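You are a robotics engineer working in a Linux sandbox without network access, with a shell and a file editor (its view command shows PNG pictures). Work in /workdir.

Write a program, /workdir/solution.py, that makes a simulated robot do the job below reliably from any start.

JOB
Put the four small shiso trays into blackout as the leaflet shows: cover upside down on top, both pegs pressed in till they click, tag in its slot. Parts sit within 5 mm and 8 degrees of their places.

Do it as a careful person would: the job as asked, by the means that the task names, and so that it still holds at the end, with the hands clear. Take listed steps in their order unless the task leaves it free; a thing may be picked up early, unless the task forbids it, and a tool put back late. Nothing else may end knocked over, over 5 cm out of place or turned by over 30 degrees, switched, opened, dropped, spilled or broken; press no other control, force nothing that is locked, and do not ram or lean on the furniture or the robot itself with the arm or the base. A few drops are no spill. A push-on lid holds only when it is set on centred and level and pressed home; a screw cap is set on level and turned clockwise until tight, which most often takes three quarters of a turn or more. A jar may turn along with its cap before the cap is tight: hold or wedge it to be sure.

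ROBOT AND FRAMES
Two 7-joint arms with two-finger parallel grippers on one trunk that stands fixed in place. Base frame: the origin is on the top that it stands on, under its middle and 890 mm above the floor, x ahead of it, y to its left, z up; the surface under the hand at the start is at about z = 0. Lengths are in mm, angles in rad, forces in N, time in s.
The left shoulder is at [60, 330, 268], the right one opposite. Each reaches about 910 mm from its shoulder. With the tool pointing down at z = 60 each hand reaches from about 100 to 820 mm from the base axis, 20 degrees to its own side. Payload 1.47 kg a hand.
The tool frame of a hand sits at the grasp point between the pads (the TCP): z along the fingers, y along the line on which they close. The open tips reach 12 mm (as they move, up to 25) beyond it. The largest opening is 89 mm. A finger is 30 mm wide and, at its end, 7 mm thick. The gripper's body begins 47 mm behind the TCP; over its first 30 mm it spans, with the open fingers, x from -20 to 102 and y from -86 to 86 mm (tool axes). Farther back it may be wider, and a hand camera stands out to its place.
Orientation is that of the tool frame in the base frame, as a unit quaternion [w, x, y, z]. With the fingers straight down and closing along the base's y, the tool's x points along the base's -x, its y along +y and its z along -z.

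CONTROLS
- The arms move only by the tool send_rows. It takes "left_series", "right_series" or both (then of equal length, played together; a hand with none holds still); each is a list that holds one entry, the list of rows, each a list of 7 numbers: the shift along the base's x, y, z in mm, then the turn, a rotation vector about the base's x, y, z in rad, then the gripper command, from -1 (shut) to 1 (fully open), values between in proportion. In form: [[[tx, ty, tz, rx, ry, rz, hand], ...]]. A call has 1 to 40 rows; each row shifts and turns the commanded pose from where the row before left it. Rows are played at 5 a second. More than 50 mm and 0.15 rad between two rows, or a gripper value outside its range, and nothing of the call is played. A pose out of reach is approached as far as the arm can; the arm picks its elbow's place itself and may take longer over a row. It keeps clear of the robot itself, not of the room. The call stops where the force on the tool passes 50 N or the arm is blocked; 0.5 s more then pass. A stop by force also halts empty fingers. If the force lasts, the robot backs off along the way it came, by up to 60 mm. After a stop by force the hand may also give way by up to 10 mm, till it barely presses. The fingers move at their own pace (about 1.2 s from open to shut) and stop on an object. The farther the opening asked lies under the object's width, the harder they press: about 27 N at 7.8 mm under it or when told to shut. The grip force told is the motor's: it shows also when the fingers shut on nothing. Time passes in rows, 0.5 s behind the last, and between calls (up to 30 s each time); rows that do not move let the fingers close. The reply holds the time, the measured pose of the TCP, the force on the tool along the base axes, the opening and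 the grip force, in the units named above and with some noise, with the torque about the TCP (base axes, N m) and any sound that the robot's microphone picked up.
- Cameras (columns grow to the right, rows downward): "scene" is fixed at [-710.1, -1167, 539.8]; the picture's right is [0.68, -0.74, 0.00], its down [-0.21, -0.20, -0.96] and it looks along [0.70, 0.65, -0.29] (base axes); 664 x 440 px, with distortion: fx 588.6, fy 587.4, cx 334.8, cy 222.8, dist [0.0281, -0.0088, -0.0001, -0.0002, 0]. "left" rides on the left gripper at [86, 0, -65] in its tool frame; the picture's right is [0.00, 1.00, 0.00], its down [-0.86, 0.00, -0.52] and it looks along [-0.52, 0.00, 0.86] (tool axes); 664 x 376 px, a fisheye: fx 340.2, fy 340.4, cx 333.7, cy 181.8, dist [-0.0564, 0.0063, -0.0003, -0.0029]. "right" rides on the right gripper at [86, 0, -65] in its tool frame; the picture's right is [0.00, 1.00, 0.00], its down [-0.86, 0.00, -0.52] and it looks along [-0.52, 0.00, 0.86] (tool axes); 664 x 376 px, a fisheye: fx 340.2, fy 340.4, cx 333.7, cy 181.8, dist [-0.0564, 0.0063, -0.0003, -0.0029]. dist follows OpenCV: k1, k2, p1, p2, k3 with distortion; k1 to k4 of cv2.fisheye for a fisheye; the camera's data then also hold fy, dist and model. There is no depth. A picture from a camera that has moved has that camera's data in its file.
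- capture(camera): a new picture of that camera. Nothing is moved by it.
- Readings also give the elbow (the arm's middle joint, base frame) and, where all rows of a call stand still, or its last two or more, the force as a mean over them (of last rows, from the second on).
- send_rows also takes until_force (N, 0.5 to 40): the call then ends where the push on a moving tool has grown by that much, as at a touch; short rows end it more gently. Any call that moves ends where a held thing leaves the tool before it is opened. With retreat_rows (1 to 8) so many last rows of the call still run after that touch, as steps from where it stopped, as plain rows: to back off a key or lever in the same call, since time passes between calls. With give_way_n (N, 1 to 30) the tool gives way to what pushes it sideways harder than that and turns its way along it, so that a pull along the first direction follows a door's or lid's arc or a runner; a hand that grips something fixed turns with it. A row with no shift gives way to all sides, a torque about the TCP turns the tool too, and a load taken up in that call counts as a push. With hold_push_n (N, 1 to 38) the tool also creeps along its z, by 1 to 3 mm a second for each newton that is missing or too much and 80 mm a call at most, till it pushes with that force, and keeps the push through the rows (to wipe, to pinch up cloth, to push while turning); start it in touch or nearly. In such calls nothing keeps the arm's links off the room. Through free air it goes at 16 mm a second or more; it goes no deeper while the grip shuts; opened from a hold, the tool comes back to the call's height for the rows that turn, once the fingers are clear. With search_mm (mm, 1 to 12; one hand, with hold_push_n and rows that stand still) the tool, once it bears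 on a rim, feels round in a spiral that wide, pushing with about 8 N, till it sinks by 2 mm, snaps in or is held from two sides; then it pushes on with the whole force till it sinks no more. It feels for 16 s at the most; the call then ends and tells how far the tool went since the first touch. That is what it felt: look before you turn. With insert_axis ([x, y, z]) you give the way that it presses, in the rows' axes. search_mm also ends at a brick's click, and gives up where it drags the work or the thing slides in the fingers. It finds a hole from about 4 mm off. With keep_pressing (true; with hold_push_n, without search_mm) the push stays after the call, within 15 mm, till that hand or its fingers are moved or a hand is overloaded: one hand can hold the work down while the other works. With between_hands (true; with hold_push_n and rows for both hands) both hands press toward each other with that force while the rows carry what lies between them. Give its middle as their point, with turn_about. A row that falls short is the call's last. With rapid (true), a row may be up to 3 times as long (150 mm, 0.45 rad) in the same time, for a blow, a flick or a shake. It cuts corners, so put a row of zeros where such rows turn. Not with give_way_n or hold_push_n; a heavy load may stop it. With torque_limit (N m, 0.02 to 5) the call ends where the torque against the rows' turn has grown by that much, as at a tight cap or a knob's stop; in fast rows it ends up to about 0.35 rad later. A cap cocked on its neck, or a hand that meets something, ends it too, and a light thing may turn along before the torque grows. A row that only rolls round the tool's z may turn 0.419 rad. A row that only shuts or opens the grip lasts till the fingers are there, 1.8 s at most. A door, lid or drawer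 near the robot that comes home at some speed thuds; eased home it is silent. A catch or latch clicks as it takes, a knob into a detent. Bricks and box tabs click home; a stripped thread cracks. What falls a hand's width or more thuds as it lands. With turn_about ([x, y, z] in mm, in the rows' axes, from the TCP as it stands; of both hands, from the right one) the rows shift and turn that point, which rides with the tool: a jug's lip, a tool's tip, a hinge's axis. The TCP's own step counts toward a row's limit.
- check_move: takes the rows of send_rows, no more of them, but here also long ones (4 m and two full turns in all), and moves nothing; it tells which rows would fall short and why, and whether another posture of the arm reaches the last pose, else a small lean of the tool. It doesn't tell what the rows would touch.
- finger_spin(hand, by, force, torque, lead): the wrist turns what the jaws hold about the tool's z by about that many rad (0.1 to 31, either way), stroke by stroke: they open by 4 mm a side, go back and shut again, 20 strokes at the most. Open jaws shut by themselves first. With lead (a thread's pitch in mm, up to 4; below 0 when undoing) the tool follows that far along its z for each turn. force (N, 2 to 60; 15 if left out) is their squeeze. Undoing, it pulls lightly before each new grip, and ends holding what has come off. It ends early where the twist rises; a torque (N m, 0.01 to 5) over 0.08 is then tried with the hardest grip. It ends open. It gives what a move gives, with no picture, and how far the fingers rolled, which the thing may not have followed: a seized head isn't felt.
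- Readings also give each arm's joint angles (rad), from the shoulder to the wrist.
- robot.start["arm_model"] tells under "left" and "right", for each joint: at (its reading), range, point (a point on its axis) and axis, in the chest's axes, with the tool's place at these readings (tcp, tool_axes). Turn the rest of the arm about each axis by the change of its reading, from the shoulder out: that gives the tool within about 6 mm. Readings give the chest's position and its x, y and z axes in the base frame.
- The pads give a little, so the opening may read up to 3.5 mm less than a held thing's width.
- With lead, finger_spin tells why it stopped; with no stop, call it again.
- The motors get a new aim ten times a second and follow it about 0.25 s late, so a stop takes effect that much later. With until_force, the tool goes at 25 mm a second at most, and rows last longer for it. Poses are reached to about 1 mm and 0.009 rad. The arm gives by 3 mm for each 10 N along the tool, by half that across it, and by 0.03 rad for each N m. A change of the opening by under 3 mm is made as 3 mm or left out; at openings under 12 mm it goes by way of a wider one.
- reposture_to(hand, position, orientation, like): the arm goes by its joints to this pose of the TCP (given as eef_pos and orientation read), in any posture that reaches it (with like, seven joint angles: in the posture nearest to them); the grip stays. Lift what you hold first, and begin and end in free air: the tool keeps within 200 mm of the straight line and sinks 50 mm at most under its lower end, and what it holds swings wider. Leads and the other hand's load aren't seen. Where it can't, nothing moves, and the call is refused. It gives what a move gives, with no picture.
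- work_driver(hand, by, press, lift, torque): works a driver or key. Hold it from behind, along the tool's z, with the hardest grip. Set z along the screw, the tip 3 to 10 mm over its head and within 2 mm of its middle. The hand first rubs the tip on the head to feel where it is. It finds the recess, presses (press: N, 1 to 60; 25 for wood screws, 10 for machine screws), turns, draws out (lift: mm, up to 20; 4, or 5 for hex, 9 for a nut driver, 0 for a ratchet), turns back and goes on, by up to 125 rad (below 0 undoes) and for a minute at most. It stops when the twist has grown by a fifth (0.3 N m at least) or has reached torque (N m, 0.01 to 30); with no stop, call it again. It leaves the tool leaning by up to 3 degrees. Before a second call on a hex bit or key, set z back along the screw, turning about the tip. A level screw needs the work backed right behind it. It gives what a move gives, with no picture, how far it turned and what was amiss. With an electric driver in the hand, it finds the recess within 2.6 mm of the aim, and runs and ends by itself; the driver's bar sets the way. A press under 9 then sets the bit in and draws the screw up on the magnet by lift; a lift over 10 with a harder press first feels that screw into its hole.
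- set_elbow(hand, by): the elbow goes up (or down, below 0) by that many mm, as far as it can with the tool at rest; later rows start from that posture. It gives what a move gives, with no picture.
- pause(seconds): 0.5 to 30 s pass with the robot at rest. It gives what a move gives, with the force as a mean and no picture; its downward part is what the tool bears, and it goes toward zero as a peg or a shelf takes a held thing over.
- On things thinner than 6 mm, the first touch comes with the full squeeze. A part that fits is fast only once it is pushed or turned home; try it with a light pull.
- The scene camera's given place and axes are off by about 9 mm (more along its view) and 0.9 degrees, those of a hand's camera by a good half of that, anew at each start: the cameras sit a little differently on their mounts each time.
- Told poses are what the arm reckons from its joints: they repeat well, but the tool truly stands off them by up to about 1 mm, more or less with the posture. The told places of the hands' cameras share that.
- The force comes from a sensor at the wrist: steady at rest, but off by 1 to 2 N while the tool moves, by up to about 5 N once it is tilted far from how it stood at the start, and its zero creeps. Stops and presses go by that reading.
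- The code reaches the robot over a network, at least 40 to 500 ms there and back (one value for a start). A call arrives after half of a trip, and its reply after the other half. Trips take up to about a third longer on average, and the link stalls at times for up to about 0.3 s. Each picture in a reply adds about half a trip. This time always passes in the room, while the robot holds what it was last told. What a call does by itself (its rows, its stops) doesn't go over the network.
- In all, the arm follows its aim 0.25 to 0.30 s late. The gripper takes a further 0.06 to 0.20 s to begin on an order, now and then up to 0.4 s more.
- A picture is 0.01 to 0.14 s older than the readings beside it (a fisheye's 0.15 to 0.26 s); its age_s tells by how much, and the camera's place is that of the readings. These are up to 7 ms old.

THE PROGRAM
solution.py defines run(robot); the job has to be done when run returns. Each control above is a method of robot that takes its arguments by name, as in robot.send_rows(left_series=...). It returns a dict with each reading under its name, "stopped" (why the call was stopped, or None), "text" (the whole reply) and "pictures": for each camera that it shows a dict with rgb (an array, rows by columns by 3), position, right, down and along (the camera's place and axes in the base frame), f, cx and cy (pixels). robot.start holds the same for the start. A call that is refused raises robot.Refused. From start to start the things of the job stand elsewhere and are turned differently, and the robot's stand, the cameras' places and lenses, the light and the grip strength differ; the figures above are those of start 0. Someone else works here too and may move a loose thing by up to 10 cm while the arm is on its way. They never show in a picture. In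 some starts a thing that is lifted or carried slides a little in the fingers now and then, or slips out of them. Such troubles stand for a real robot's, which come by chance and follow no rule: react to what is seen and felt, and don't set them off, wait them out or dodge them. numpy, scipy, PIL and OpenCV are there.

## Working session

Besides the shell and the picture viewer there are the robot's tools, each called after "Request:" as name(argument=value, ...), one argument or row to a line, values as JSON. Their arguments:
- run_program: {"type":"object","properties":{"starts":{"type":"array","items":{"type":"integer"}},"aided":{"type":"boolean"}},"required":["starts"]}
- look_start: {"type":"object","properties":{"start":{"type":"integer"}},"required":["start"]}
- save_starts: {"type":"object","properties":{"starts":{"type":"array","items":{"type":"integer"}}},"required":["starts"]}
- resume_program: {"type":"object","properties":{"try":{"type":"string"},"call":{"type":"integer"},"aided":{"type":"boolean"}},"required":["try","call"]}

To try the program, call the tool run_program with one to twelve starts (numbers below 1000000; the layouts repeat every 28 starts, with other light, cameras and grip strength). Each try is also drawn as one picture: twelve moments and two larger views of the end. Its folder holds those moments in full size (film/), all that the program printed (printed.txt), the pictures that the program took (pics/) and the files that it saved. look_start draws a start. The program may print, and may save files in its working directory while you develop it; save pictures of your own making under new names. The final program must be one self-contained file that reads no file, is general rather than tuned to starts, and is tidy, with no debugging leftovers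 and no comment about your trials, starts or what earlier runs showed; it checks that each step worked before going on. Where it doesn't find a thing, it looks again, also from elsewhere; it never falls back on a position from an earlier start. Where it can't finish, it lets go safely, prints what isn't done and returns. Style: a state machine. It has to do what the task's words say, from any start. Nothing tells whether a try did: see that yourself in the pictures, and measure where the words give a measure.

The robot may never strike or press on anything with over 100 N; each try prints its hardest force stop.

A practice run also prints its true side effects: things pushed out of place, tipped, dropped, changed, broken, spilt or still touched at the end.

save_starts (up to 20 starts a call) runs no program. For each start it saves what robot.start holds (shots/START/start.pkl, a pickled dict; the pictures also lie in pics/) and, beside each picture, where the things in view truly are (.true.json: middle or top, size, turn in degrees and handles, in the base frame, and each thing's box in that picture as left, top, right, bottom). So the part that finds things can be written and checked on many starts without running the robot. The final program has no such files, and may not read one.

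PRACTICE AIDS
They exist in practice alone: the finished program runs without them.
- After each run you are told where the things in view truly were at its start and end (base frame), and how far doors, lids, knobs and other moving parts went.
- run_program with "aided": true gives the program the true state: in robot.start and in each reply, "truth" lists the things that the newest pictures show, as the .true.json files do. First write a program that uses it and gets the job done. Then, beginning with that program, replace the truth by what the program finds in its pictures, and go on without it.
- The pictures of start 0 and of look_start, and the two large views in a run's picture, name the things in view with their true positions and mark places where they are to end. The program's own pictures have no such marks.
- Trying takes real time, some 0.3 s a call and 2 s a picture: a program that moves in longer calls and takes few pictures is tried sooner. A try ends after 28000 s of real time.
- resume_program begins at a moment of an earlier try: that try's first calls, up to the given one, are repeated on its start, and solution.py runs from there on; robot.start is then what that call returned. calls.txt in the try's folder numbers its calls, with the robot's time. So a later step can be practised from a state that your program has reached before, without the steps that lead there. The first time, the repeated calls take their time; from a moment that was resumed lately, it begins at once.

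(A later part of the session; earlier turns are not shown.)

```bash
cd /workdir; cat src/c_parts.py
```

```text
# ---------------------------------------------------------------- the parts
# Watering tray ("tray") and cover: origin in the middle of the rim plane, z out of the open side,
# ears along y; the tray's slot lies toward +x. Small tray ("pot"): origin under its middle.
# Peg: origin under the head, z toward the head's top. Tag: origin at the stem's end, x across the plate.

BOARD_TOP = 8.0
TRAY_DEPTH, EAR_END, EAR_WIDTH, EAR_THICK, HOLE, SLOT = 40.0, 147.0, 25.5, 6.0, 134.0, 131.0
SEATS = {"orange": (1, -1), "blue": (1, 1), "purple": (-1, -1), "pink": (-1, 1)}
SEAT_OFFSET, SEAT_DEPTH = 54.8, 34.0
PEGS = ("peg 1", "peg 2")
PARTS = ("tray", *SEATS, "cover", *PEGS, "tag")
PIVOT, EAR_REACH = vec(0, HOLE, -EAR_THICK / 2), 8.0
KNOB_WIDTH, HEAD_WIDTH, HEAD_LENGTH, SHANK_LENGTH, PEG_PROUD = 18.0, 18.0, 18.0, 18.0, 8.0
TAG_WIDTH, TAG_THICK, STEM_WIDTH, STEM_LENGTH, PLATE_MIDDLE = 46.0, 3.0, 9.5, 22.5, vec(1.5, 0, 36)
TURNED_OVER, LYING = (np.zeros(3), np.diag([-1.0, 1.0, -1.0])), np.column_stack([Z, -Y, X])
HEAD_MIDDLE = Z * HEAD_LENGTH / 2
TAG_CORNERS = [vec(0, y, z) for y in (-23, 0, 23) for z in (STEM_LENGTH, 50)] + [Z * 0]

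COVER_SPHERES = np.array([(x, y, -20, 22) for x in np.linspace(-98, 98, 6) for y in np.linspace(-98, 98, 6)]
                         + [(0, HOLE, -3, 13), (0, -HOLE, -3, 13)])
POT_SPHERES = np.array([(x, y, 20, 20) for x in (-35, 0, 35) for y in (-35, 0, 35)], float)
PEG_SPHERES = np.array([(0, 0, -12, 6.0)])
TAG_SPHERES = np.array([(0, 0, 5, 5), (0, -14, 36, 10), (0, 14, 36, 10)], float)


def placed(spheres, pose):
    return np.column_stack([spheres[:, :3] @ pose[1].T + pose[0], spheres[:, 3]])


def spun(pose, angle):
    """The pose turned about its own z."""
    return pose[0], pose[1] @ turn(Z * angle)


def fingers_at(tip, along, closing, width):
    """The tool pose that has the finger tips at a point when they are `width` apart."""
    return tip - along * tip_length(width), tool_axes(along, closing)


def ear_grasp(angle, sign, reach=EAR_REACH, offset=6.0):
    """Across the round ear at +y; set off the middle of the pads, it lets the cover turn from 35 to -90 degrees.

    At 0 the fingers point along the ear; at positive angles the wrist is on the open side."""
    along, across = -Y * np.cos(angle) - Z * np.sin(angle), Z * np.cos(angle) - Y * np.sin(angle)
    return fingers_at(PIVOT + along * reach + across * offset, along, X * sign, EAR_WIDTH)


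def knob_grasp(tilt, sign):
    along = -Z * np.cos(tilt) - X * np.sin(tilt)
    return fingers_at(Z * 56 + along * (8 - 10 * np.sin(tilt)), along, Y * sign, KNOB_WIDTH)


def corner_grasp(corner, tilt, closing, width):
    """Fingers that lean by `tilt` toward +x, with the lower corner of their ends at a point."""
    along, across = -Z * np.cos(tilt) - X * np.sin(tilt), X * np.cos(tilt) - Z * np.sin(tilt)
    return fingers_at(corner - across * 15, along, closing, width)


def standing_peg_grasp(tilt, sign):
    return corner_grasp(vec(np.interp(tilt / DEG, [0, 45], [15, 5]), 0, 2.5), tilt, Y * sign, HEAD_WIDTH)


def lying_peg_grasp(tilt, sign):
    """Across the head of a peg whose x points up, with the fingers clear of the top under it."""
    return corner_grasp(vec(30 * np.cos(tilt) - 7.2, 0, np.interp(tilt / DEG, [32, 45], [10.5, 13]) - 30 * np.sin(tilt)), tilt, Y * sign, HEAD_WIDTH)


def peg_pinch(angle, offset, tilt, sign, height):
    """Fingers that close on a lying peg across its head or, at a right angle, from end to end; `offset` sets them off sideways."""
    closing, side = Y * np.cos(angle) + Z * np.sin(angle), Z * np.cos(angle) - Y * np.sin(angle)
    ground = side * (side @ HEAD_MIDDLE) - X * HEAD_WIDTH / 2, np.column_stack([-side, closing, X])
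    return compose(ground, corner_grasp(vec(15 - tilt / DEG / 3 + offset, 0, height), tilt, Y * sign, HEAD_WIDTH))


def peg_lean(peg):
    """By how much a peg's point is raised from lying."""
    return -np.arcsin(np.clip(peg[1][2, 2], -1, 1))


def leaning(angle):
    """The turn about the middle of its head that raises the point of a lying peg."""
    return HEAD_MIDDLE - turn(-Y * angle) @ HEAD_MIDDLE, turn(-Y * angle)


def tips_on(point, tilt, sign):
    """Shut fingers that bear on a point from above."""
    return corner_grasp(point + X * (0 if tilt else 15), tilt, Y * sign, 0)


def standing_tag_grasp(tilt, sign):
    """On the upper half of the plate, which stands clear of the cover's skirt."""
    corner = vec(np.interp(tilt / DEG, [0, 20, 62], [15, 10, -5]), 0, 37.5)
    return compose(level([0, 0, 0], 90 * DEG), corner_grasp(corner, tilt, Y * sign, 3))


def lying_tag_grasp(tilt, sign, height=37, width=TAG_WIDTH):
    """Across a tag whose x points up, with the fingers leaning toward its upper end, or away from that if `tilt` is negative."""
    ground = spun((vec(-TAG_THICK / 2, 0, height), LYING), np.pi * (tilt < 0))
    return compose(ground, corner_grasp(vec(0 if tilt else 15, 0, 0.2), abs(tilt), Y * sign, width))


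def face_grasp(angle, sign):
    """On the faces of the tag's plate, from any side."""
    along = Y * np.cos(angle) + Z * np.sin(angle)
    return fingers_at(Z * PLATE_MIDDLE[2] - along * 5 * abs(along[1]), along, X * sign, TAG_THICK)


def raised(pivot, facing, angle, roll=0.0):
    """The cover held at `pivot`, turned by `angle` from open side up; half way its open side looks toward `facing`."""
    ear = -facing * np.cos(angle) + Z * np.sin(angle)
    normal = facing * np.sin(angle) + Z * np.cos(angle)
    axes = np.column_stack([np.cross(ear, normal), ear, normal]) @ turn(Y * roll)
    return pivot - axes @ PIVOT, axes


def stands(pose):
    return pose[1][2, 2] > 0.5


def leans(pose):
    return abs(pose[1][2, 2]) < np.cos(6 * DEG)


def lies(pose):
    """Whether a peg or the tag lies flat, which is with its x up."""
    return pose[1][2, 0] > 0.7


def plate(tag):
    return tag[0] + tag[1][:, 2] * PLATE_MIDDLE[2]


def tag_at(middle, axes):
    return middle - axes[:, 2] * PLATE_MIDDLE[2], axes


def kind(name):
    return "pot" if name in SEATS else name.split()[0]


LEAFLET_LEAN = turn(Y * 28.3 * DEG)
SHELL = [Box((0, 0, -6), (240, 240, 12), 3), Box((0, 0, -14), (215, 215, 28), 6), Box((0, 0, -20), (209, 209, 40), 6)]
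EARS = Box((0, 0, -3), (25, 292, 6))
BOARD = Box((0, 0, -4), (320, 920, 8))
SHELVES = [Box((620, y, 500), (500, 700, 1400)) for y in (-900, 900)]
BULK = {"unseen": [Box((450, 0, 130), (600, 2200, 300)), *[box.placed(level([320, 0, 0], 0)) for box in SHELVES]],
        "board": [BOARD, Box((-138, 285, 10), (24, 100, 22)), Box((-138, 400, 13), (20, 32, 26)), *SHELVES],
        "leaflet": [Box(LEAFLET_LEAN @ vec(52, 0, 155), (120, 440, 320), 0, LEAFLET_LEAN)],
        "bottle": [Box((0, 0, 100), (104, 104, 280), 40)],
        "tray": SHELL, "cover": SHELL,
        "pot": [Box((0, 0, 22), (107, 107, 44), 8), Box((0, 0, 50), (18, 18, 26), 4)],
        "peg": [Box((0, 0, 9), (18, 18, 18), 5), Box((0, 0, -9), (8, 8, 18), 3)],
        "tag": [Box((0, 0, 36), (4, 46, 28))]}

SMALL, FOOT = {"peg": HEAD_WIDTH, "tag": TAG_THICK}, {"tray": TRAY_DEPTH, "cover": TRAY_DEPTH, "board": BOARD_TOP}
# Tops that things lie on: whose it is, its middle, its half sides and the kinds that it bears.
TOPS = [("board", (0, 0, 0), (160, 460), ("tray", "cover", "pot", *SMALL)), ("board", (-138, 285, 20.5), (12, 50), SMALL),
        ("tray", (0, 0, -SEAT_DEPTH), (100, 100), ("pot",)), ("tray", (0, 0, 0), (100, 100), ("cover",)),
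        ("cover", (0, 0, -TRAY_DEPTH), (103, 103), SMALL)]


class Scene(dict):
    """The pose of each thing as last seen, and where the parts belong."""

    def floor(self, name, point):
        """Height of the top on which a thing would lie at a point; parts count as lying on the board till that is found."""
        heights = [BOARD_TOP if "board" not in self and name in ("tray", "cover", *SEATS) else 0.0]
        for other, middle, half, bears in TOPS:
            if other in self and kind(name) in bears:
                top, axes = compose(self[other], level(middle, 0))
                heights += [top[2]] * bool((np.abs((point - top) @ axes)[:2] < half).all())
        return max(heights)

    def resting(self, name, pose):
        """The nearest pose in which a thing lies flat on the top under it, or a small one stands in its hole."""
        (position, axes), small = pose, kind(name) in SMALL
        if small and abs(axes[2, 2]) < 0.7:
            along = unit(axes[:, 2] * [1, 1, 0])
            floor = self.floor(name, position + along * (33 if name == "tag" else 7))
            if name == "tag" and abs(axes[2, 1]) > 0.7:
                up = Z * np.sign(axes[2, 1])
                return at_height((position, np.column_stack([np.cross(up, along), up, along])), floor + TAG_WIDTH / 2)
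            return at_height((position, np.column_stack([Z, np.cross(along, Z), along])), floor + SMALL[kind(name)] / 2)
        upright = level(position, yaw_of(pose))
        if name == "tag":
            return self.socket(pose) or at_height(upright, self.floor(name, position))
        if axes[2, 2] < 0:
            return at_height((position, upright[1] @ np.diag([1.0, -1.0, -1.0])), self.floor(name, position) + HEAD_LENGTH * small)
        if not small:
            return at_height(upright, self.floor(name, position) + FOOT.get(name, 0))
        hole = min((place(end)[0] for place in (self.rack, self.hole) for end in (1, -1)), key=lambda hole: np.linalg.norm(hole - position))
        if hole[2] > 45:
            return level([*hole[:2], np.clip(position[2], hole[2], hole[2] + PEG_PROUD)], 0)
        return level([*position[:2], hole[2]], 0)

    def ledge(self, name):
        """How high a corner of the lying tag is up on the edge of another top than that under its plate; 0 for a peg."""
        position, axes = self[name]
        corners = [position + axes @ corner for corner in TAG_CORNERS if name == "tag" and lies(self[name])]
        return max((self.floor(name, corner) - self.floor(name, plate(self[name])) for corner in corners), default=0)

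    def seat(self, colour):
        return compose(self["tray"], level([*vec(*SEATS[colour]) * SEAT_OFFSET, -SEAT_DEPTH], 0))

    def lid(self):
        return compose(self["tray"], TURNED_OVER)

    def hole(self, end):
        """The pose of a peg that is home; its x points away from the tray."""
        return compose(self["tray"], level([0, end * HOLE, EAR_THICK], end * 90 * DEG))

    def rack(self, end):
        """The pose of a peg in one of the two holes of the board's peg rack."""
        return compose(self["board"], level([-138, 285 + 30 * end, 21], 0))

    def holder(self):
        """The pose of the tag in the board's holder."""
        return compose(self["board"], level([-138.3, 400, 4], 0))

    def slot(self):
        return compose(self["tray"], level([SLOT, 0, -STEM_LENGTH], 0))

    def socket(self, tag):
        """The holder or the slot, if a tag with that pose stands in it."""
        return next((place for place in (self.holder(), self.slot()) if stands(tag) and np.linalg.norm(place[0] - tag[0]) < 15), None)

    def offset(self, name, place):
        """Where a part is in the frame of a place, and by how much it is tilted and turned against it."""
        position, axes = compose(inverse(place), self[name])
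        return position, np.arccos(np.clip(axes[2, 2], -1, 1)), bearing(axes[:, 0])

    def seated(self, colour):
        position, tilt, twist = self.offset(colour, self.seat(colour))
        return np.abs(position).max() < 3.5 and tilt < 4 * DEG and abs(wrap(twist, 90 * DEG)) < 5 * DEG

    def cover_hole(self, end):
        """The top of the hole in that ear of the laid cover which is nearer to the tray's."""
        holes = [self["cover"][0] + self["cover"][1] @ vec(0, y, -EAR_THICK) for y in (HOLE, -HOLE)]
        return min(holes, key=lambda hole: np.linalg.norm(hole - self.hole(end)[0]))

    def misfit(self, end):
        """How far that hole of the cover lies beside the tray's."""
        return np.linalg.norm((self.cover_hole(end) - self.hole(end)[0])[:2])

    def covered(self, slack):
        """Whether the cover lies upside down on the tray, with its holes on average within `slack` of the tray's."""
        position, tilt, _ = self.offset("cover", self.lid())
        return tilt < 6 * DEG and abs(position[2]) < 9 and self.misfit(1) + self.misfit(-1) < 2 * slack

    def peg_in(self, place):
        """The peg that stands in a hole, if there is one."""
        for name in filter(self.get, PEGS):
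            position, tilt, _ = self.offset(name, place)
            if np.linalg.norm(position[:2]) < 10 and position[2] < 24 and tilt < 25 * DEG:
                return name
        return None

    def tagged(self):
        position, tilt, twist = self.offset("tag", self.slot())
        return np.abs(position).max() < 4 and tilt < 8 * DEG and abs(wrap(twist, np.pi)) < 8 * DEG

    def fittings(self):
        """The board's boxes without the board itself."""
        return [box.placed(self["board"]) for box in BULK["board"] if box is not BOARD]

    def obstacles(self, *without):
        """Boxes for all things but the named ones; "ears" names the ears of tray and cover."""
        ears = [] if "ears" in without else [EARS]
        return [box.placed(self[name]) for name in self if name not in without
                for box in BULK[kind(name)] + (ears if name in ("tray", "cover") else [])]
```

```bash
cd /tmp/src_ctx12; grep -n -A22 "^def peg_outline" *.py; grep -n -A14 "^def peg_pinches" *.py; cat /tmp/d3.py; cat /tmp/d2.py; cat /tmp/sub.py
```

```text
c_parts.py:69:def peg_outline(angle):
c_parts.py-70-    """How far a lying peg reaches either way along a level line at `angle` to its cross direction."""
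c_parts.py-71-    reach = np.array([(y, z) for y in (-9, 9) for z in (0, HEAD_LENGTH)] + [(0, -SHANK_LENGTH)]) @ vec(np.cos(angle), np.sin(angle))
c_parts.py-72-    return reach.min(), reach.max()
c_parts.py-73-
c_parts.py-74-
c_parts.py-75-def peg_pinch(angle, offset, tilt, sign):
c_parts.py-76-    """Fingers that close on a lying peg along such a line, set off sideways from the middle of its head."""
c_parts.py-77-    closing, side = Y * np.cos(angle) + Z * np.sin(angle), Z * np.cos(angle) - Y * np.sin(angle)
c_parts.py-78-    ground = closing * np.mean(peg_outline(angle)) + side * 9 * side[2] - X * 9, np.column_stack([-side, closing, X])
c_parts.py-79-    return compose(ground, corner_grasp(vec(15 - tilt / DEG / 3 + offset, 0, 2), tilt, Y * sign, HEAD_WIDTH))
c_parts.py-80-
c_parts.py-81-
c_parts.py-82-def peg_press(tilt, sign):
c_parts.py-83-    """Shut fingers on the head's top."""
c_parts.py-84-    return corner_grasp(vec(0 if tilt else 15, 0, HEAD_LENGTH), tilt, Y * sign, 0)
c_parts.py-85-
c_parts.py-86-
c_parts.py-87-def standing_tag_grasp(tilt, sign):
c_parts.py-88-    """On the upper half of the plate, which stands clear of the cover's skirt."""
c_parts.py-89-    corner = vec(np.interp(tilt / DEG, [0, 20, 62], [15, 10, -5]), 0, 37.5)
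c_parts.py-90-    return compose(level([0, 0, 0], 90 * DEG), corner_grasp(corner, tilt, Y * sign, 3))
c_parts.py-91-
f_plans.py:100:def peg_pinches():
f_plans.py-101-    """Sets of (grasp, penalty) by which a lying peg is moved as it lies, each with the width that it grips; the plainest first."""
f_plans.py-102-    for tilt, angle in itertools.product(vec(0, 25, 45) * DEG, vec(0, 90, 20, -20, 75, 105, 40, -40) * DEG):
f_plans.py-103-        offsets = (0, -6, 6, -11, 11) if tilt == 0 else (0, -3, 3)
f_plans.py-104-        yield [(peg_pinch(angle + half, offset, tilt, sign), abs(offset) / 25 + abs(np.sin(2 * angle)))
f_plans.py-105-               for offset in offsets for sign in (1, -1) for half in ((0, np.pi) if tilt else (0,))], np.ptp(peg_outline(angle))
f_plans.py-106-
f_plans.py-107-
f_plans.py-108-def tag_pinches(flat):
f_plans.py-109-    """The same for the tag: by the plate's edges or by the stem if it lies flat, else by its faces."""
f_plans.py-110-    if not flat:
f_plans.py-111-        yield [(compose(level([0, 0, 0], half), standing_tag_grasp(tilt * DEG, sign)), 0)
f_plans.py-112-               for tilt in (0, 20, 50, 75, 90) for half in (0, np.pi) for sign in (1, -1)], TAG_THICK
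f_plans.py-113-    for tilts in ((0,), (20, -20), (40, -40)) if flat else ():
f_plans.py-114-        yield [(lying_tag_grasp(tilt * DEG, sign), 0) for tilt in tilts for sign in (1, -1)], TAG_WIDTH
exec(open('/tmp/d2.py').read().split("if __name__")[0])
import sys
# coverage: random poses in scenes in which the cover is on
kind_=sys.argv[1]; rng=np.random.default_rng(int(sys.argv[2])); N=int(sys.argv[3])
runs=sorted(glob.glob('/workdir/runs/044_start*')+glob.glob('/workdir/runs/049_start*'))
def body(name,pose):
    if name=='tag': return np.array([[*(pose[0]+pose[1]@c),1] for c in TAG_CORNERS])
    return placed(np.array([(0,0,9,8.9),(0,0,3,6),(0,0,15,6),(0,0,-14,4.)]),pose)
res=collections.Counter()
for it in range(N):
    run=os.path.basename(runs[rng.integers(len(runs))]); n=len(glob.glob(f'/workdir/runs/{run}/cap_*'))
    c,v,e,arm=replay(run,n); s=e.scene
    if not s.covered(10): continue
    name='tag' if kind_=='tag' else 'peg 1'
    s['peg 2']=s.hole(1); s['peg 1']=s.hole(-1); s['tag']=s.holder()
    a,b=(s.holder(),s.slot()) if name=='tag' else (s.rack(-1),s.hole(-1))
    while True:
        p=a[0]+(b[0]-a[0])*rng.uniform(0,1)+rng.normal(0,1,3)*(45 if name=='tag' else 70); u=rng.uniform()
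        ax=turn(Z*rng.uniform(0,6.3))@(LYING if u<0.8 else turn(X*90*DEG) if name=='tag' else TURNED_OVER[1])
        pose=s.resting(name,(p,ax)); others=[b_ for b_ in s.obstacles(name)+ROBOT_STAND+[Box((60,y,100),(120,120,300),55) for y in (330,-330)] if not(name=='tag' and b_.size[2]==8)]
        # slide on till it touches something
        if room_for(body(name,pose),others)<-0.3: continue
        d=heading(rng.uniform(0,6.3))*2
        for k in range(int(rng.uniform(0,30))):
            q=s.resting(name,shifted(pose,d))
            if room_for(body(name,q),others)<-0.3 or abs(q[0][2]-pose[0][2])>1: break
            pose=q
        break
    s[name]=pose; r=decide(e,name); res[r[0]]+=1
    print(run,'lies' if lies(pose) else 'odd',pose[0].round(),'board',compose(inverse(s['board']),pose)[0].round(),'tray',compose(inverse(s['tray']),pose)[0].round(),round(bearing(pose[1][:,2])/DEG),'room',round(room_for(body(name,pose),[b_ for b_ in others if b_.size[2]!=8])),*r,flush=True)
print(res)
exec(open('/workdir/tools/vis.py').read())
import time
def decide(e,name):
    j=Job.__new__(Job); j.link=e.link; j.scene=e.scene; j.planner=Planner(e.link,e.scene); j.fumbles=collections.Counter(); j.part=name
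    j.done=set(PEGS)-{name}
    t=time.time()
    try:
        st=j.place_tag() if name=='tag' else j.place_peg()
        w=j.ways[0]; p=w[0] if isinstance(w,tuple) else w
        return st.__name__,round(cost_of(w) if isinstance(w,tuple) else w.cost,1),p.arm.side,'open',p.opening,'tilt',round(np.arccos(min(1,-p.path[1][1][2,2]))/DEG),(p.choice.arguments[0].round() if st.__name__=='drag_part' else ''),round(time.time()-t,1)
    except Unreachable: return 'NONE',round(time.time()-t,1)
if __name__=='__main__':
  for run,n,name in (('049_start96',73,'tag'),('049_start95',89,'peg 2'),('049_start100',50,'peg 2'),('049_start100',50,'peg 1'),('049_start98',86,'peg 1'),('049_start94',66,'tag'),('049_start99',64,'peg 1')):
    c,v,e,arm=replay(run,n)
    if name in PEGS and leans(e.scene[name]): e.scene[name]=spun(e.scene[name],bearing(e.scene[name][1][2]))
    print(run,name,*decide(e,name))
def sub(f,a,b,n=1):
    f='/workdir/src/'+f if '/' not in f else f
    s=open(f).read(); assert s.count(a)>=1,(f,a); open(f,'w').write(s.replace(a,b) if n==0 else s.replace(a,b,n))
def cut(f,a,b,new):
    """replace from start of a up to start of b"""
    f='/workdir/src/'+f if '/' not in f else f
    s=open(f).read(); i=s.index(a); j=s.index(b,i) if b else len(s); open(f,'w').write(s[:i]+new+s[j:])
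```

```bash
cd /workdir; cat src/b_arm.py
```

```text
# ---------------------------------------------------------------- the robot

FULL_OPENING = 89.0
PARKED = vec(0.6, -0.75, -1.3, 1.7, -0.7, 1.6, -1.2)
STRIDES = vec(0.45, 0.45, 0.45, 0.45, 0.6, 0.6, 1.2)
SIDE_GIVE = 0.12
CAMERA_PLACE, CAMERA_SLANT = vec(86, 0, -65), 25 * DEG
CAMERA_AIM = vec(-np.sin(CAMERA_SLANT), 0, np.cos(CAMERA_SLANT))
NO_LOAD = np.zeros((0, 4))
ROBOT_STAND = [Box((0, 0, 40), (130, 130, 140), 30), Box((-45, 0, 70), (190, 80, 50)),
               Box((-100, 0, 440), (50, 50, 800), 25, turn(Y * -14 * DEG))]


def tip_length(opening):
    """How far the finger tips stand beyond the TCP."""
    return float(np.interp(opening, [0, 16, 30, 50, 70, 89], [24.6, 25.2, 25, 23, 19, 12.5]))


def hand_spheres(opening):
    """The gripper as rows of (x, y, z, radius) in the tool frame."""
    tip, gap = tip_length(opening), opening / 2
    knuckle = np.interp(opening, [0, 40, 89], [47, 62, 77]), np.interp(opening, [0, 40, 89], [-46, -50, -68])
    rows = []
    for s in (-1, 1):
        rows += [(x, s * (gap + 3.5), tip - z, 3.5) for x in np.linspace(-12, 12, 5) for z in (3.5, 9)]
        rows += [(x, s * (gap + 6.5), tip - z, 6.5) for x in (-9, 0, 9) for z in (17, 27, 37)]
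        rows += [(x, s * (gap + 12), tip - 48, 10) for x in (-7, 7)]
        rows += [(0, s * knuckle[0], knuckle[1], 11), (0, s * (knuckle[0] + gap + 14) / 2, (knuckle[1] + tip - 48) / 2, 10)]
        rows += [(0, s * 33, -68, 26), (0, s * 24, -100, 33), (0, s * 14, -130, 38)]
    rows += [(0, 0, -68, 26), (0, 0, -170, 42), (0, 42, -165, 15), (-42, 0, -92, 21), (-42, 0, -112, 21),
             (90, 0, -79, 23), (60, 0, -103, 13)]
    return np.array(rows, float)


HAND_COUNT = len(hand_spheres(0))


class Chain:
    """Kinematics of one arm; postures come as arrays of shape (n, 7)."""

    def __init__(self, start, side):
        model = start["arm_model"][side]
        chest = np.array(start["chest position"], float)
        self.at = np.array(model["at"])
        self.low, self.high = np.array(model["range"]).T
        self.points = np.array(model["point"]) + chest
        self.axes = unit(np.array(model["axis"]))
        self.tcp = np.array(model["tcp"]) + chest
        self.tool = Rotation.from_matrix(np.array(model["tool_axes"]).T).as_matrix()
        self.skew = np.array([np.cross(np.eye(3), a) for a in self.axes])
        self.skew2 = self.skew @ self.skew
        self.base = self.points[0]

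    def forward(self, q):
        """TCP, tool axes, joint axes and joint points."""
        n = len(q)
        rot, shift = np.tile(np.eye(3), (n, 1, 1)), np.zeros((n, 3))
        axes, points = np.empty((n, 7, 3)), np.empty((n, 7, 3))
        sin, ver = np.sin(q - self.at), 1 - np.cos(q - self.at)
        for i in range(7):
            axes[:, i], points[:, i] = rot @ self.axes[i], rot @ self.points[i] + shift
            rot = rot @ (np.eye(3) + sin[:, i, None, None] * self.skew[i] + ver[:, i, None, None] * self.skew2[i])
            shift = points[:, i] - rot @ self.points[i]
        return rot @ self.tcp + shift, rot @ self.tool, axes, points

    def pose(self, q):
        tcp, tool, _, _ = self.forward(q[None])
        return tcp[0], tool[0]

    def step(self, q, position, rotation, damping):
        """The smallest joint step toward a pose, and the error left before it."""
        tcp, tool, axes, points = self.forward(q)
        spin = Rotation.from_matrix(rotation @ tool.transpose(0, 2, 1)).as_rotvec()
        error = np.hstack([(position - tcp) / 300, spin])
        jt = np.concatenate([np.cross(axes, tcp[:, None] - points) / 300, axes], 2)
        dq = (jt @ np.linalg.solve(jt.transpose(0, 2, 1) @ jt + damping * np.eye(6), error[..., None]))[..., 0]
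        return dq / np.maximum(1, np.abs(dq).max(1) / 0.5)[:, None], np.linalg.norm(error, axis=1)

    def agility(self, q):
        """How far postures are from a singular one."""
        tcp, _, axes, points = self.forward(q)
        return np.linalg.svd(np.concatenate([np.cross(axes, tcp[:, None] - points) / 300, axes], 2), compute_uv=False)[:, -1]

    def solve(self, position, rotation, rng):
        """Postures for n poses, each from a random guess, and which of them reach their pose."""
        q = rng.uniform(self.low * 0.85, self.high * 0.85, (len(position), 7))
        q[:, 1] *= 0.6
        q[:, 2] *= 0.5
        q[:, 3] = rng.uniform(1.0, 2.8, len(q))
        for _ in range(36):
            dq, error = self.step(q, position, rotation, 1e-3)
            q = np.clip(q + dq, self.low + 0.14, self.high - 0.12)
        return q, error < 2e-3

    def track(self, q, positions, rotations):
        """Follows paths of shape (steps, n, ...) as the controller does; gives the postures and which paths hold."""
        trace, good = [q], np.ones(len(q), bool)
        for position, rotation in zip(positions, rotations):
            for _ in range(3):
                dq, error = self.step(q, position, rotation, 1e-5)
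                q = q + dq
            good &= (error < 6e-3) & (np.abs(q - trace[-1]).max(1) < 0.6)
            trace.append(q)
        return np.array(trace), good

    def slack(self, q):
        return np.minimum(q - self.low, self.high - q).min(-1)

    def spheres(self, q, in_hand):
        """Centres (n, m, 3) and radii of the arm: 4 for the column, 4 upper arm, 5 forearm, 2 wrist, then `in_hand`."""
        tcp, tool, axes, p = self.forward(q)
        fore = unit(p[:, 4] - p[:, 3] - axes[:, 4] * ((p[:, 4] - p[:, 3]) * axes[:, 4]).sum(1, keepdims=True))
        crook = p[:, 3] + 60 * fore
        parts = [p[:, 0] - Z * h for h in (220, 150, 80, 0)]
        parts += [p[:, 1] + (p[:, 2] - p[:, 1]) * f for f in (0.25, 0.5, 0.75)] + [p[:, 3]]
        parts += [crook + (p[:, 4] - crook) * f for f in (0.2, 0.4, 0.6, 0.8, 1.0)]
        parts += [p[:, 6] - tool[:, :, 2] * h for h in (55, 100)]
        radii = [56, 52, 56, 72, 72, 62, 56, 72, 60, 48, 46, 54, 58, 48, 48]
        hand = tcp[:, None] + in_hand[:, :3] @ tool.transpose(0, 2, 1)
        return np.concatenate([np.stack(parts, 1), hand], 1), np.r_[radii, in_hand[:, 3]]


def sphere_gap(a, radii_a, b, radii_b):
    """Least gap between two sets of spheres, for each posture."""
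    square = (a * a).sum(-1)[..., :, None] + (b * b).sum(-1)[..., None, :] - 2 * a @ b.swapaxes(-1, -2)
    return (np.sqrt(np.maximum(square, 0)) - radii_a[:, None] - radii_b).min((-1, -2))


class Link:
    """The connection to the robot, with its newest readings."""

    def __init__(self, robot):
        self.robot, self.readings, self.sounds = robot, robot.start, []
        self.rng = np.random.default_rng(0)
        self.arms = {side: Arm(self, side) for side in SIDES}

    def call(self, name, **arguments):
        try:
            self.readings = getattr(self.robot, name)(**arguments)
        except self.robot.Refused as refusal:
            raise Unreachable(str(refusal)) from None
        self.sounds += [line for line in self.readings["text"].splitlines() if line.startswith("heard")]
        stopped = self.readings["stopped"]
        if stopped and "left the tool" in stopped:
            raise Slipped(stopped)
        return stopped

    def heard(self, *words):
        return any(word in sound for word in words for sound in self.sounds)

    def rest(self, seconds=0.5):
        self.call("pause", seconds=seconds)


class Plan:
    """One way for an arm to follow a path: its postures on the way, and what that costs."""

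    def __init__(self, arm, choice, path, opening, obstacles, postures, marks, cost):
        self.arm, self.choice, self.path, self.opening, self.obstacles = arm, choice, path, opening, obstacles
        self.postures, self.marks, self.cost = postures, marks, cost
        self.entry, self.exit = postures[0], postures[-1]

    def carries(self, load, first, last, obstacles):
        """Whether a load (spheres in the tool frame) stays clear between two poses of the path."""
        postures = self.postures[self.marks[first]:self.marks[last] + 1]
        return self.arm.clearance(postures, obstacles, np.vstack([hand_spheres(20), load]), self.arm.other.parked()).min() > 0

    def renewed(self):
        """The path for the things as they were last seen, if the arm can follow it from where it stands."""
        path = self.choice()
        change = max(apart(a, b) for a, b in zip(path, self.path))
        if change > 25 or change > 3 and not self.arm.plans([(None, path, 0)], self.obstacles, self.opening, start=self.arm.posture):
            raise Moved("the way has to be planned anew")
        return path


class Arm:
    """One arm: readings, collision-checked planning and moves."""

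    def __init__(self, link, side):
        self.link, self.side = link, side
        self.chain = Chain(link.robot.start, side)
        self.asked = FULL_OPENING
        self.load = NO_LOAD

    def read(self, name):
        return np.array(self.link.readings[f"{self.side}_{name}"], float)

    @property
    def pose(self):
        return self.read("eef_pos"), Rotation.from_quat(np.roll(self.read("orientation"), -1)).as_matrix()

    @property
    def posture(self):
        return self.read("joint angles")

    @property
    def opening(self):
        return float(self.read("gripper_width"))

    @property
    def force(self):
        return self.read("wrist_force")

    @property
    def other(self):
        return self.link.arms[SIDES[1 - SIDES.index(self.side)]]

    def shape(self):
        return np.vstack([hand_spheres(self.opening), self.load])

    def body(self, posture=None, shape=None):
        """The larger spheres of the arm, as it stands or in another posture, with the housings of its shoulder."""
        posture, shape = self.posture if posture is None else posture, self.shape() if shape is None else shape
        (centres,), radii = self.chain.spheres(posture[None], shape[shape[:, 3] > 9])
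        across = self.chain.forward(posture[None])[2][0, 1]
        housings = [centres[k] + across * offset for k, offset in ((3, 68), (3, -68), (4, 58), (4, -58))]
        return np.vstack([centres, housings]), np.r_[radii[:3] + 10, radii[3:], [56] * 4]

    def parked(self):
        return self.body(PARKED, hand_spheres(FULL_OPENING))

    def clearance(self, q, obstacles, shape, beside):
        """Room to spare for each posture, with the other arm's spheres `beside`; links are asked more room than fingers."""
        centres, radii = self.chain.spheres(q, shape)
        moving, padded = centres[:, 4:], radii[4:] + np.clip(radii[4:] - 10, 0, 30) * 0.4
        room = (moving[..., 2] - padded).min(1) + 1.0
        for box in obstacles + ROBOT_STAND:
            room = np.minimum(room, (box.distance(moving) - padded).min(1))
        coarse = np.flatnonzero(radii > 9)
        ends = coarse[coarse >= 13]
        room = np.minimum(room, sphere_gap(centres[:, ends], radii[ends], centres[:, :8], radii[:8]) + 4)
        room = np.minimum(room, sphere_gap(centres[:, 10:13], radii[10:13], centres[:, :4], radii[:4]) + 10)
        margins = np.where(np.arange(len(shape)) < HAND_COUNT, 32, 10)
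        room = np.minimum(room, sphere_gap(centres[:, 15:], radii[15:] + margins, centres[:, :3], radii[:3]))
        hand = coarse[coarse >= 15]
        room = np.minimum(room, sphere_gap(centres[:, hand], radii[hand], centres[:, 8:12], radii[8:12]) + 4)
        return np.minimum(room, sphere_gap(centres[:, coarse], radii[coarse], *beside) - 15)

    def plans(self, options, obstacles, opening, beside=None, guesses=12, start=None):
        """Ways to follow one of the options (choice, poses, penalty), cheapest first.

        All options have as many poses. With `start`, they begin in that posture."""
        if not options:
            return []
        beside = self.other.parked() if beside is None else beside
        ways = [[np.array([o[1][k][j] for o in options]) for j in (0, 1)] for k in range(len(options[0][1]))]
        positions, rotations, marks = [ways[0][0]], [ways[0][1]], [0]
        for (p0, r0), (p1, r1) in zip(ways, ways[1:]):
            spin = rotvec(r1 @ r0.transpose(0, 2, 1))
            count = int(np.ceil(max(np.linalg.norm(p1 - p0, axis=1).max() / 45, np.linalg.norm(spin, axis=1).max() / 0.2, 1)))
            for f in np.arange(1, count + 1) / count:
                positions.append(p0 + (p1 - p0) * f)
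                rotations.append(turn(spin * f) @ r0)
            marks.append(marks[-1] + count)
        positions, rotations = np.array(positions), np.array(rotations)
        reach = np.linalg.norm(positions - 247 * rotations[..., 2] - self.chain.base, axis=-1)
        index = np.flatnonzero((reach.max(0) < 730) & (reach.min(0) > 170))
        if not len(index):
            return []
        if start is None:
            index = np.repeat(index, guesses)
            q, solved = self.chain.solve(positions[0, index], rotations[0, index], self.link.rng)
            index, q = index[solved], q[solved]
        else:
            q = np.tile(start, (len(index), 1))
        if not len(index):
            return []
        trace, good = self.chain.track(q, positions[1:, index], rotations[1:, index])
        ahead = trace if start is None else trace[1:]
        slack = self.chain.slack(ahead).min(0)
        good &= (slack > (0.07 if start is None else 0.02)) & (trace[..., 3].min(0) > 0.4)
        elbow = np.min([self.chain.forward(q)[3][:, 3, 2] for q in trace[::3]], 0)
        cost = (np.array([options[i][2] for i in index]) + 4 * np.maximum(0, 0.35 - slack) + np.maximum(0, 520 - elbow) / 150
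                + 0.12 * np.linalg.norm(trace[0] - self.posture, axis=1) + 0.15 * np.abs(trace[..., 4]).max(0)
                + 0.15 * np.abs(trace[..., 2]).max(0) + 2 * np.maximum(0, 0.9 - trace[..., 3].min(0))
                + 0.3 * np.abs(np.diff(trace, axis=0)).max((0, 2), initial=0))
        keep, room, shape = np.flatnonzero(good), np.full(len(index), np.inf), hand_spheres(opening)
        for k in sorted(range(len(ahead)), key=lambda k: positions[k - len(ahead), :, 2].mean()):
            if len(keep):
                room[keep] = np.minimum(room[keep], self.clearance(ahead[k, keep], obstacles, shape, beside))
                keep = keep[room[keep] > 0]
        cost += np.maximum(0, 6 - room) / 6
        if len(keep):
            cost[keep] += 25 * np.maximum(0, 0.14 - np.min([self.chain.agility(q[keep]) for q in trace[::2]], 0))
        return [Plan(self, *options[index[k]][:2], opening, obstacles, trace[:, k], marks, cost[k]) for k in keep[np.argsort(cost[keep])]]

    def route(self, here, goal, obstacles, shape, beside):
        """Postures that lead by straight joint moves to the goal, clear of the obstacles, or None."""
        least = min(12.0, *(self.clearance(np.array([here, goal]), obstacles, shape, beside) - 3))

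        def free(a, b):
            steps = np.linspace(a, b, 3 + int(np.abs(b - a).max() / 0.05))[1:-1]
            return self.clearance(steps, obstacles, shape, beside).min() > least

        if free(here, goal):
            return [goal]
        rng = self.link.rng
        for spread in (0.3, 0.6, 1.0):
            vias = here + (goal - here) * rng.uniform(0.1, 0.9, (80, 1)) + rng.normal(0, spread, (80, 7))
            vias = np.clip(vias, self.chain.low + 0.15, self.chain.high - 0.15)
            vias = vias[(self.clearance(vias, obstacles, shape, beside) > 25) & (self.chain.forward(vias)[0][:, 2] < 700)]
            length = np.linalg.norm(vias - here, axis=1) + np.linalg.norm(vias - goal, axis=1)
            for via in vias[np.argsort(length)[:25]]:
                if free(here, via) and free(via, goal):
                    return [via, goal]
        return None

    def reposture(self, goal, obstacles):
        """Goes to a posture by the joints, in pieces short enough to keep to the checked route."""
        if np.abs(goal - self.posture).max() < 0.02:
            return
        stations = self.route(self.posture, goal, obstacles, self.shape(), self.other.body())
        if stations is None:
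            raise Unreachable(f"no free route for the {self.side} arm")
        for station in stations:
            here = self.posture
            postures = np.linspace(here, station, 2 + int((np.abs(station - here) / STRIDES).max()))
            for a, b in zip(postures, postures[1:]):
                self.glide(a, b)

    def glide(self, a, b):
        """One move by the joints, or two shorter ones where the robot refuses it."""
        position, rotation = self.chain.pose(b)
        orientation = np.roll(Rotation.from_matrix(rotation).as_quat(), 1)
        try:
            stopped = self.link.call("reposture_to", hand=self.side, position=position.tolist(),
                                     orientation=orientation.tolist(), like=b.tolist())
        except Unreachable:
            if np.abs(b - a).max() < 0.12:
                raise
            self.glide(a, (a + b) / 2)
            self.glide((a + b) / 2, b)
        else:
            if stopped:
                raise Trouble(stopped)

    def row(self, a, b, count=1):
        """The row that, played `count` times, leads from one pose to the other."""
        return [*((b[0] - a[0]) / count).tolist(), *(rotvec(b[1] @ a[1].T) / count).tolist(), self.asked / FULL_OPENING * 2 - 1]

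    def rows(self, poses, step, angle):
        rows = []
        for a, b in zip([self.pose, *poses], poses):
            count = pieces(a, b, step, angle)
            rows += [self.row(a, b, count)] * count
        return rows

    def still(self, count):
        return [[0.0] * 6 + [self.asked / FULL_OPENING * 2 - 1]] * count

    def miss(self, pose):
        return apart(self.pose, pose)

    def send(self, rows, **settings):
        """Plays rows; tells whether they ended early, which only a call with settings may."""
        for first in range(0, len(rows), 40):
            stopped = self.link.call("send_rows", **{f"{self.side}_series": [rows[first:first + 40]]}, **settings)
            if stopped and not settings:
                raise Trouble(stopped)
            if stopped:
                return True
        return False

    def move(self, *poses, step=40.0, angle=0.14, within=4.0):
        """Follows the poses in straight lines, corrects the end once if need be, and checks that the tool arrived."""
        if len(poses) > 1 or self.miss(poses[0]) > 0.5:
            self.send(self.rows(poses, step, angle) + self.still(2))
        if within < self.miss(poses[-1]) < 25:
            self.send(self.rows(poses[-1:], step, angle) + self.still(2))
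        if self.miss(poses[-1]) > 7:
            raise Unreachable(f"the {self.side} hand fell short of its aim")

    def feel(self, target, force, step=3.0):
        """Moves toward a pose till the push has grown by `force`; tells whether it touched."""
        return self.send(self.rows([target], step, 0.05) + self.still(1), until_force=force)

    def press(self, most):
        """Presses down step by step till a snap is heard or the force is reached, and eases off; tells whether it snapped.

        Each step takes back the sideways give of the loaded arm."""
        (start, _), zero, steps = self.pose, self.force, []
        self.link.sounds.clear()
        while len(steps) < 12 and (self.force - zero)[2] < most and not self.link.heard("snap", "click"):
            aside = np.clip(start - self.pose[0] + (self.force - zero) * SIDE_GIVE, -2.5, 2.5)
            steps.append(vec(*aside[:2], -1.8))
            self.send([self.row((start, DOWN), (start + steps[-1], DOWN))] + self.still(2))
        self.send([self.row((start + sum(steps), DOWN), (start, DOWN), 2)] * 2 + self.still(2))
        return self.link.heard("snap", "click")

    def grip(self, opening):
        self.asked = float(np.clip(opening, 0, FULL_OPENING))
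        self.send(self.still(3))
        return self.opening
```

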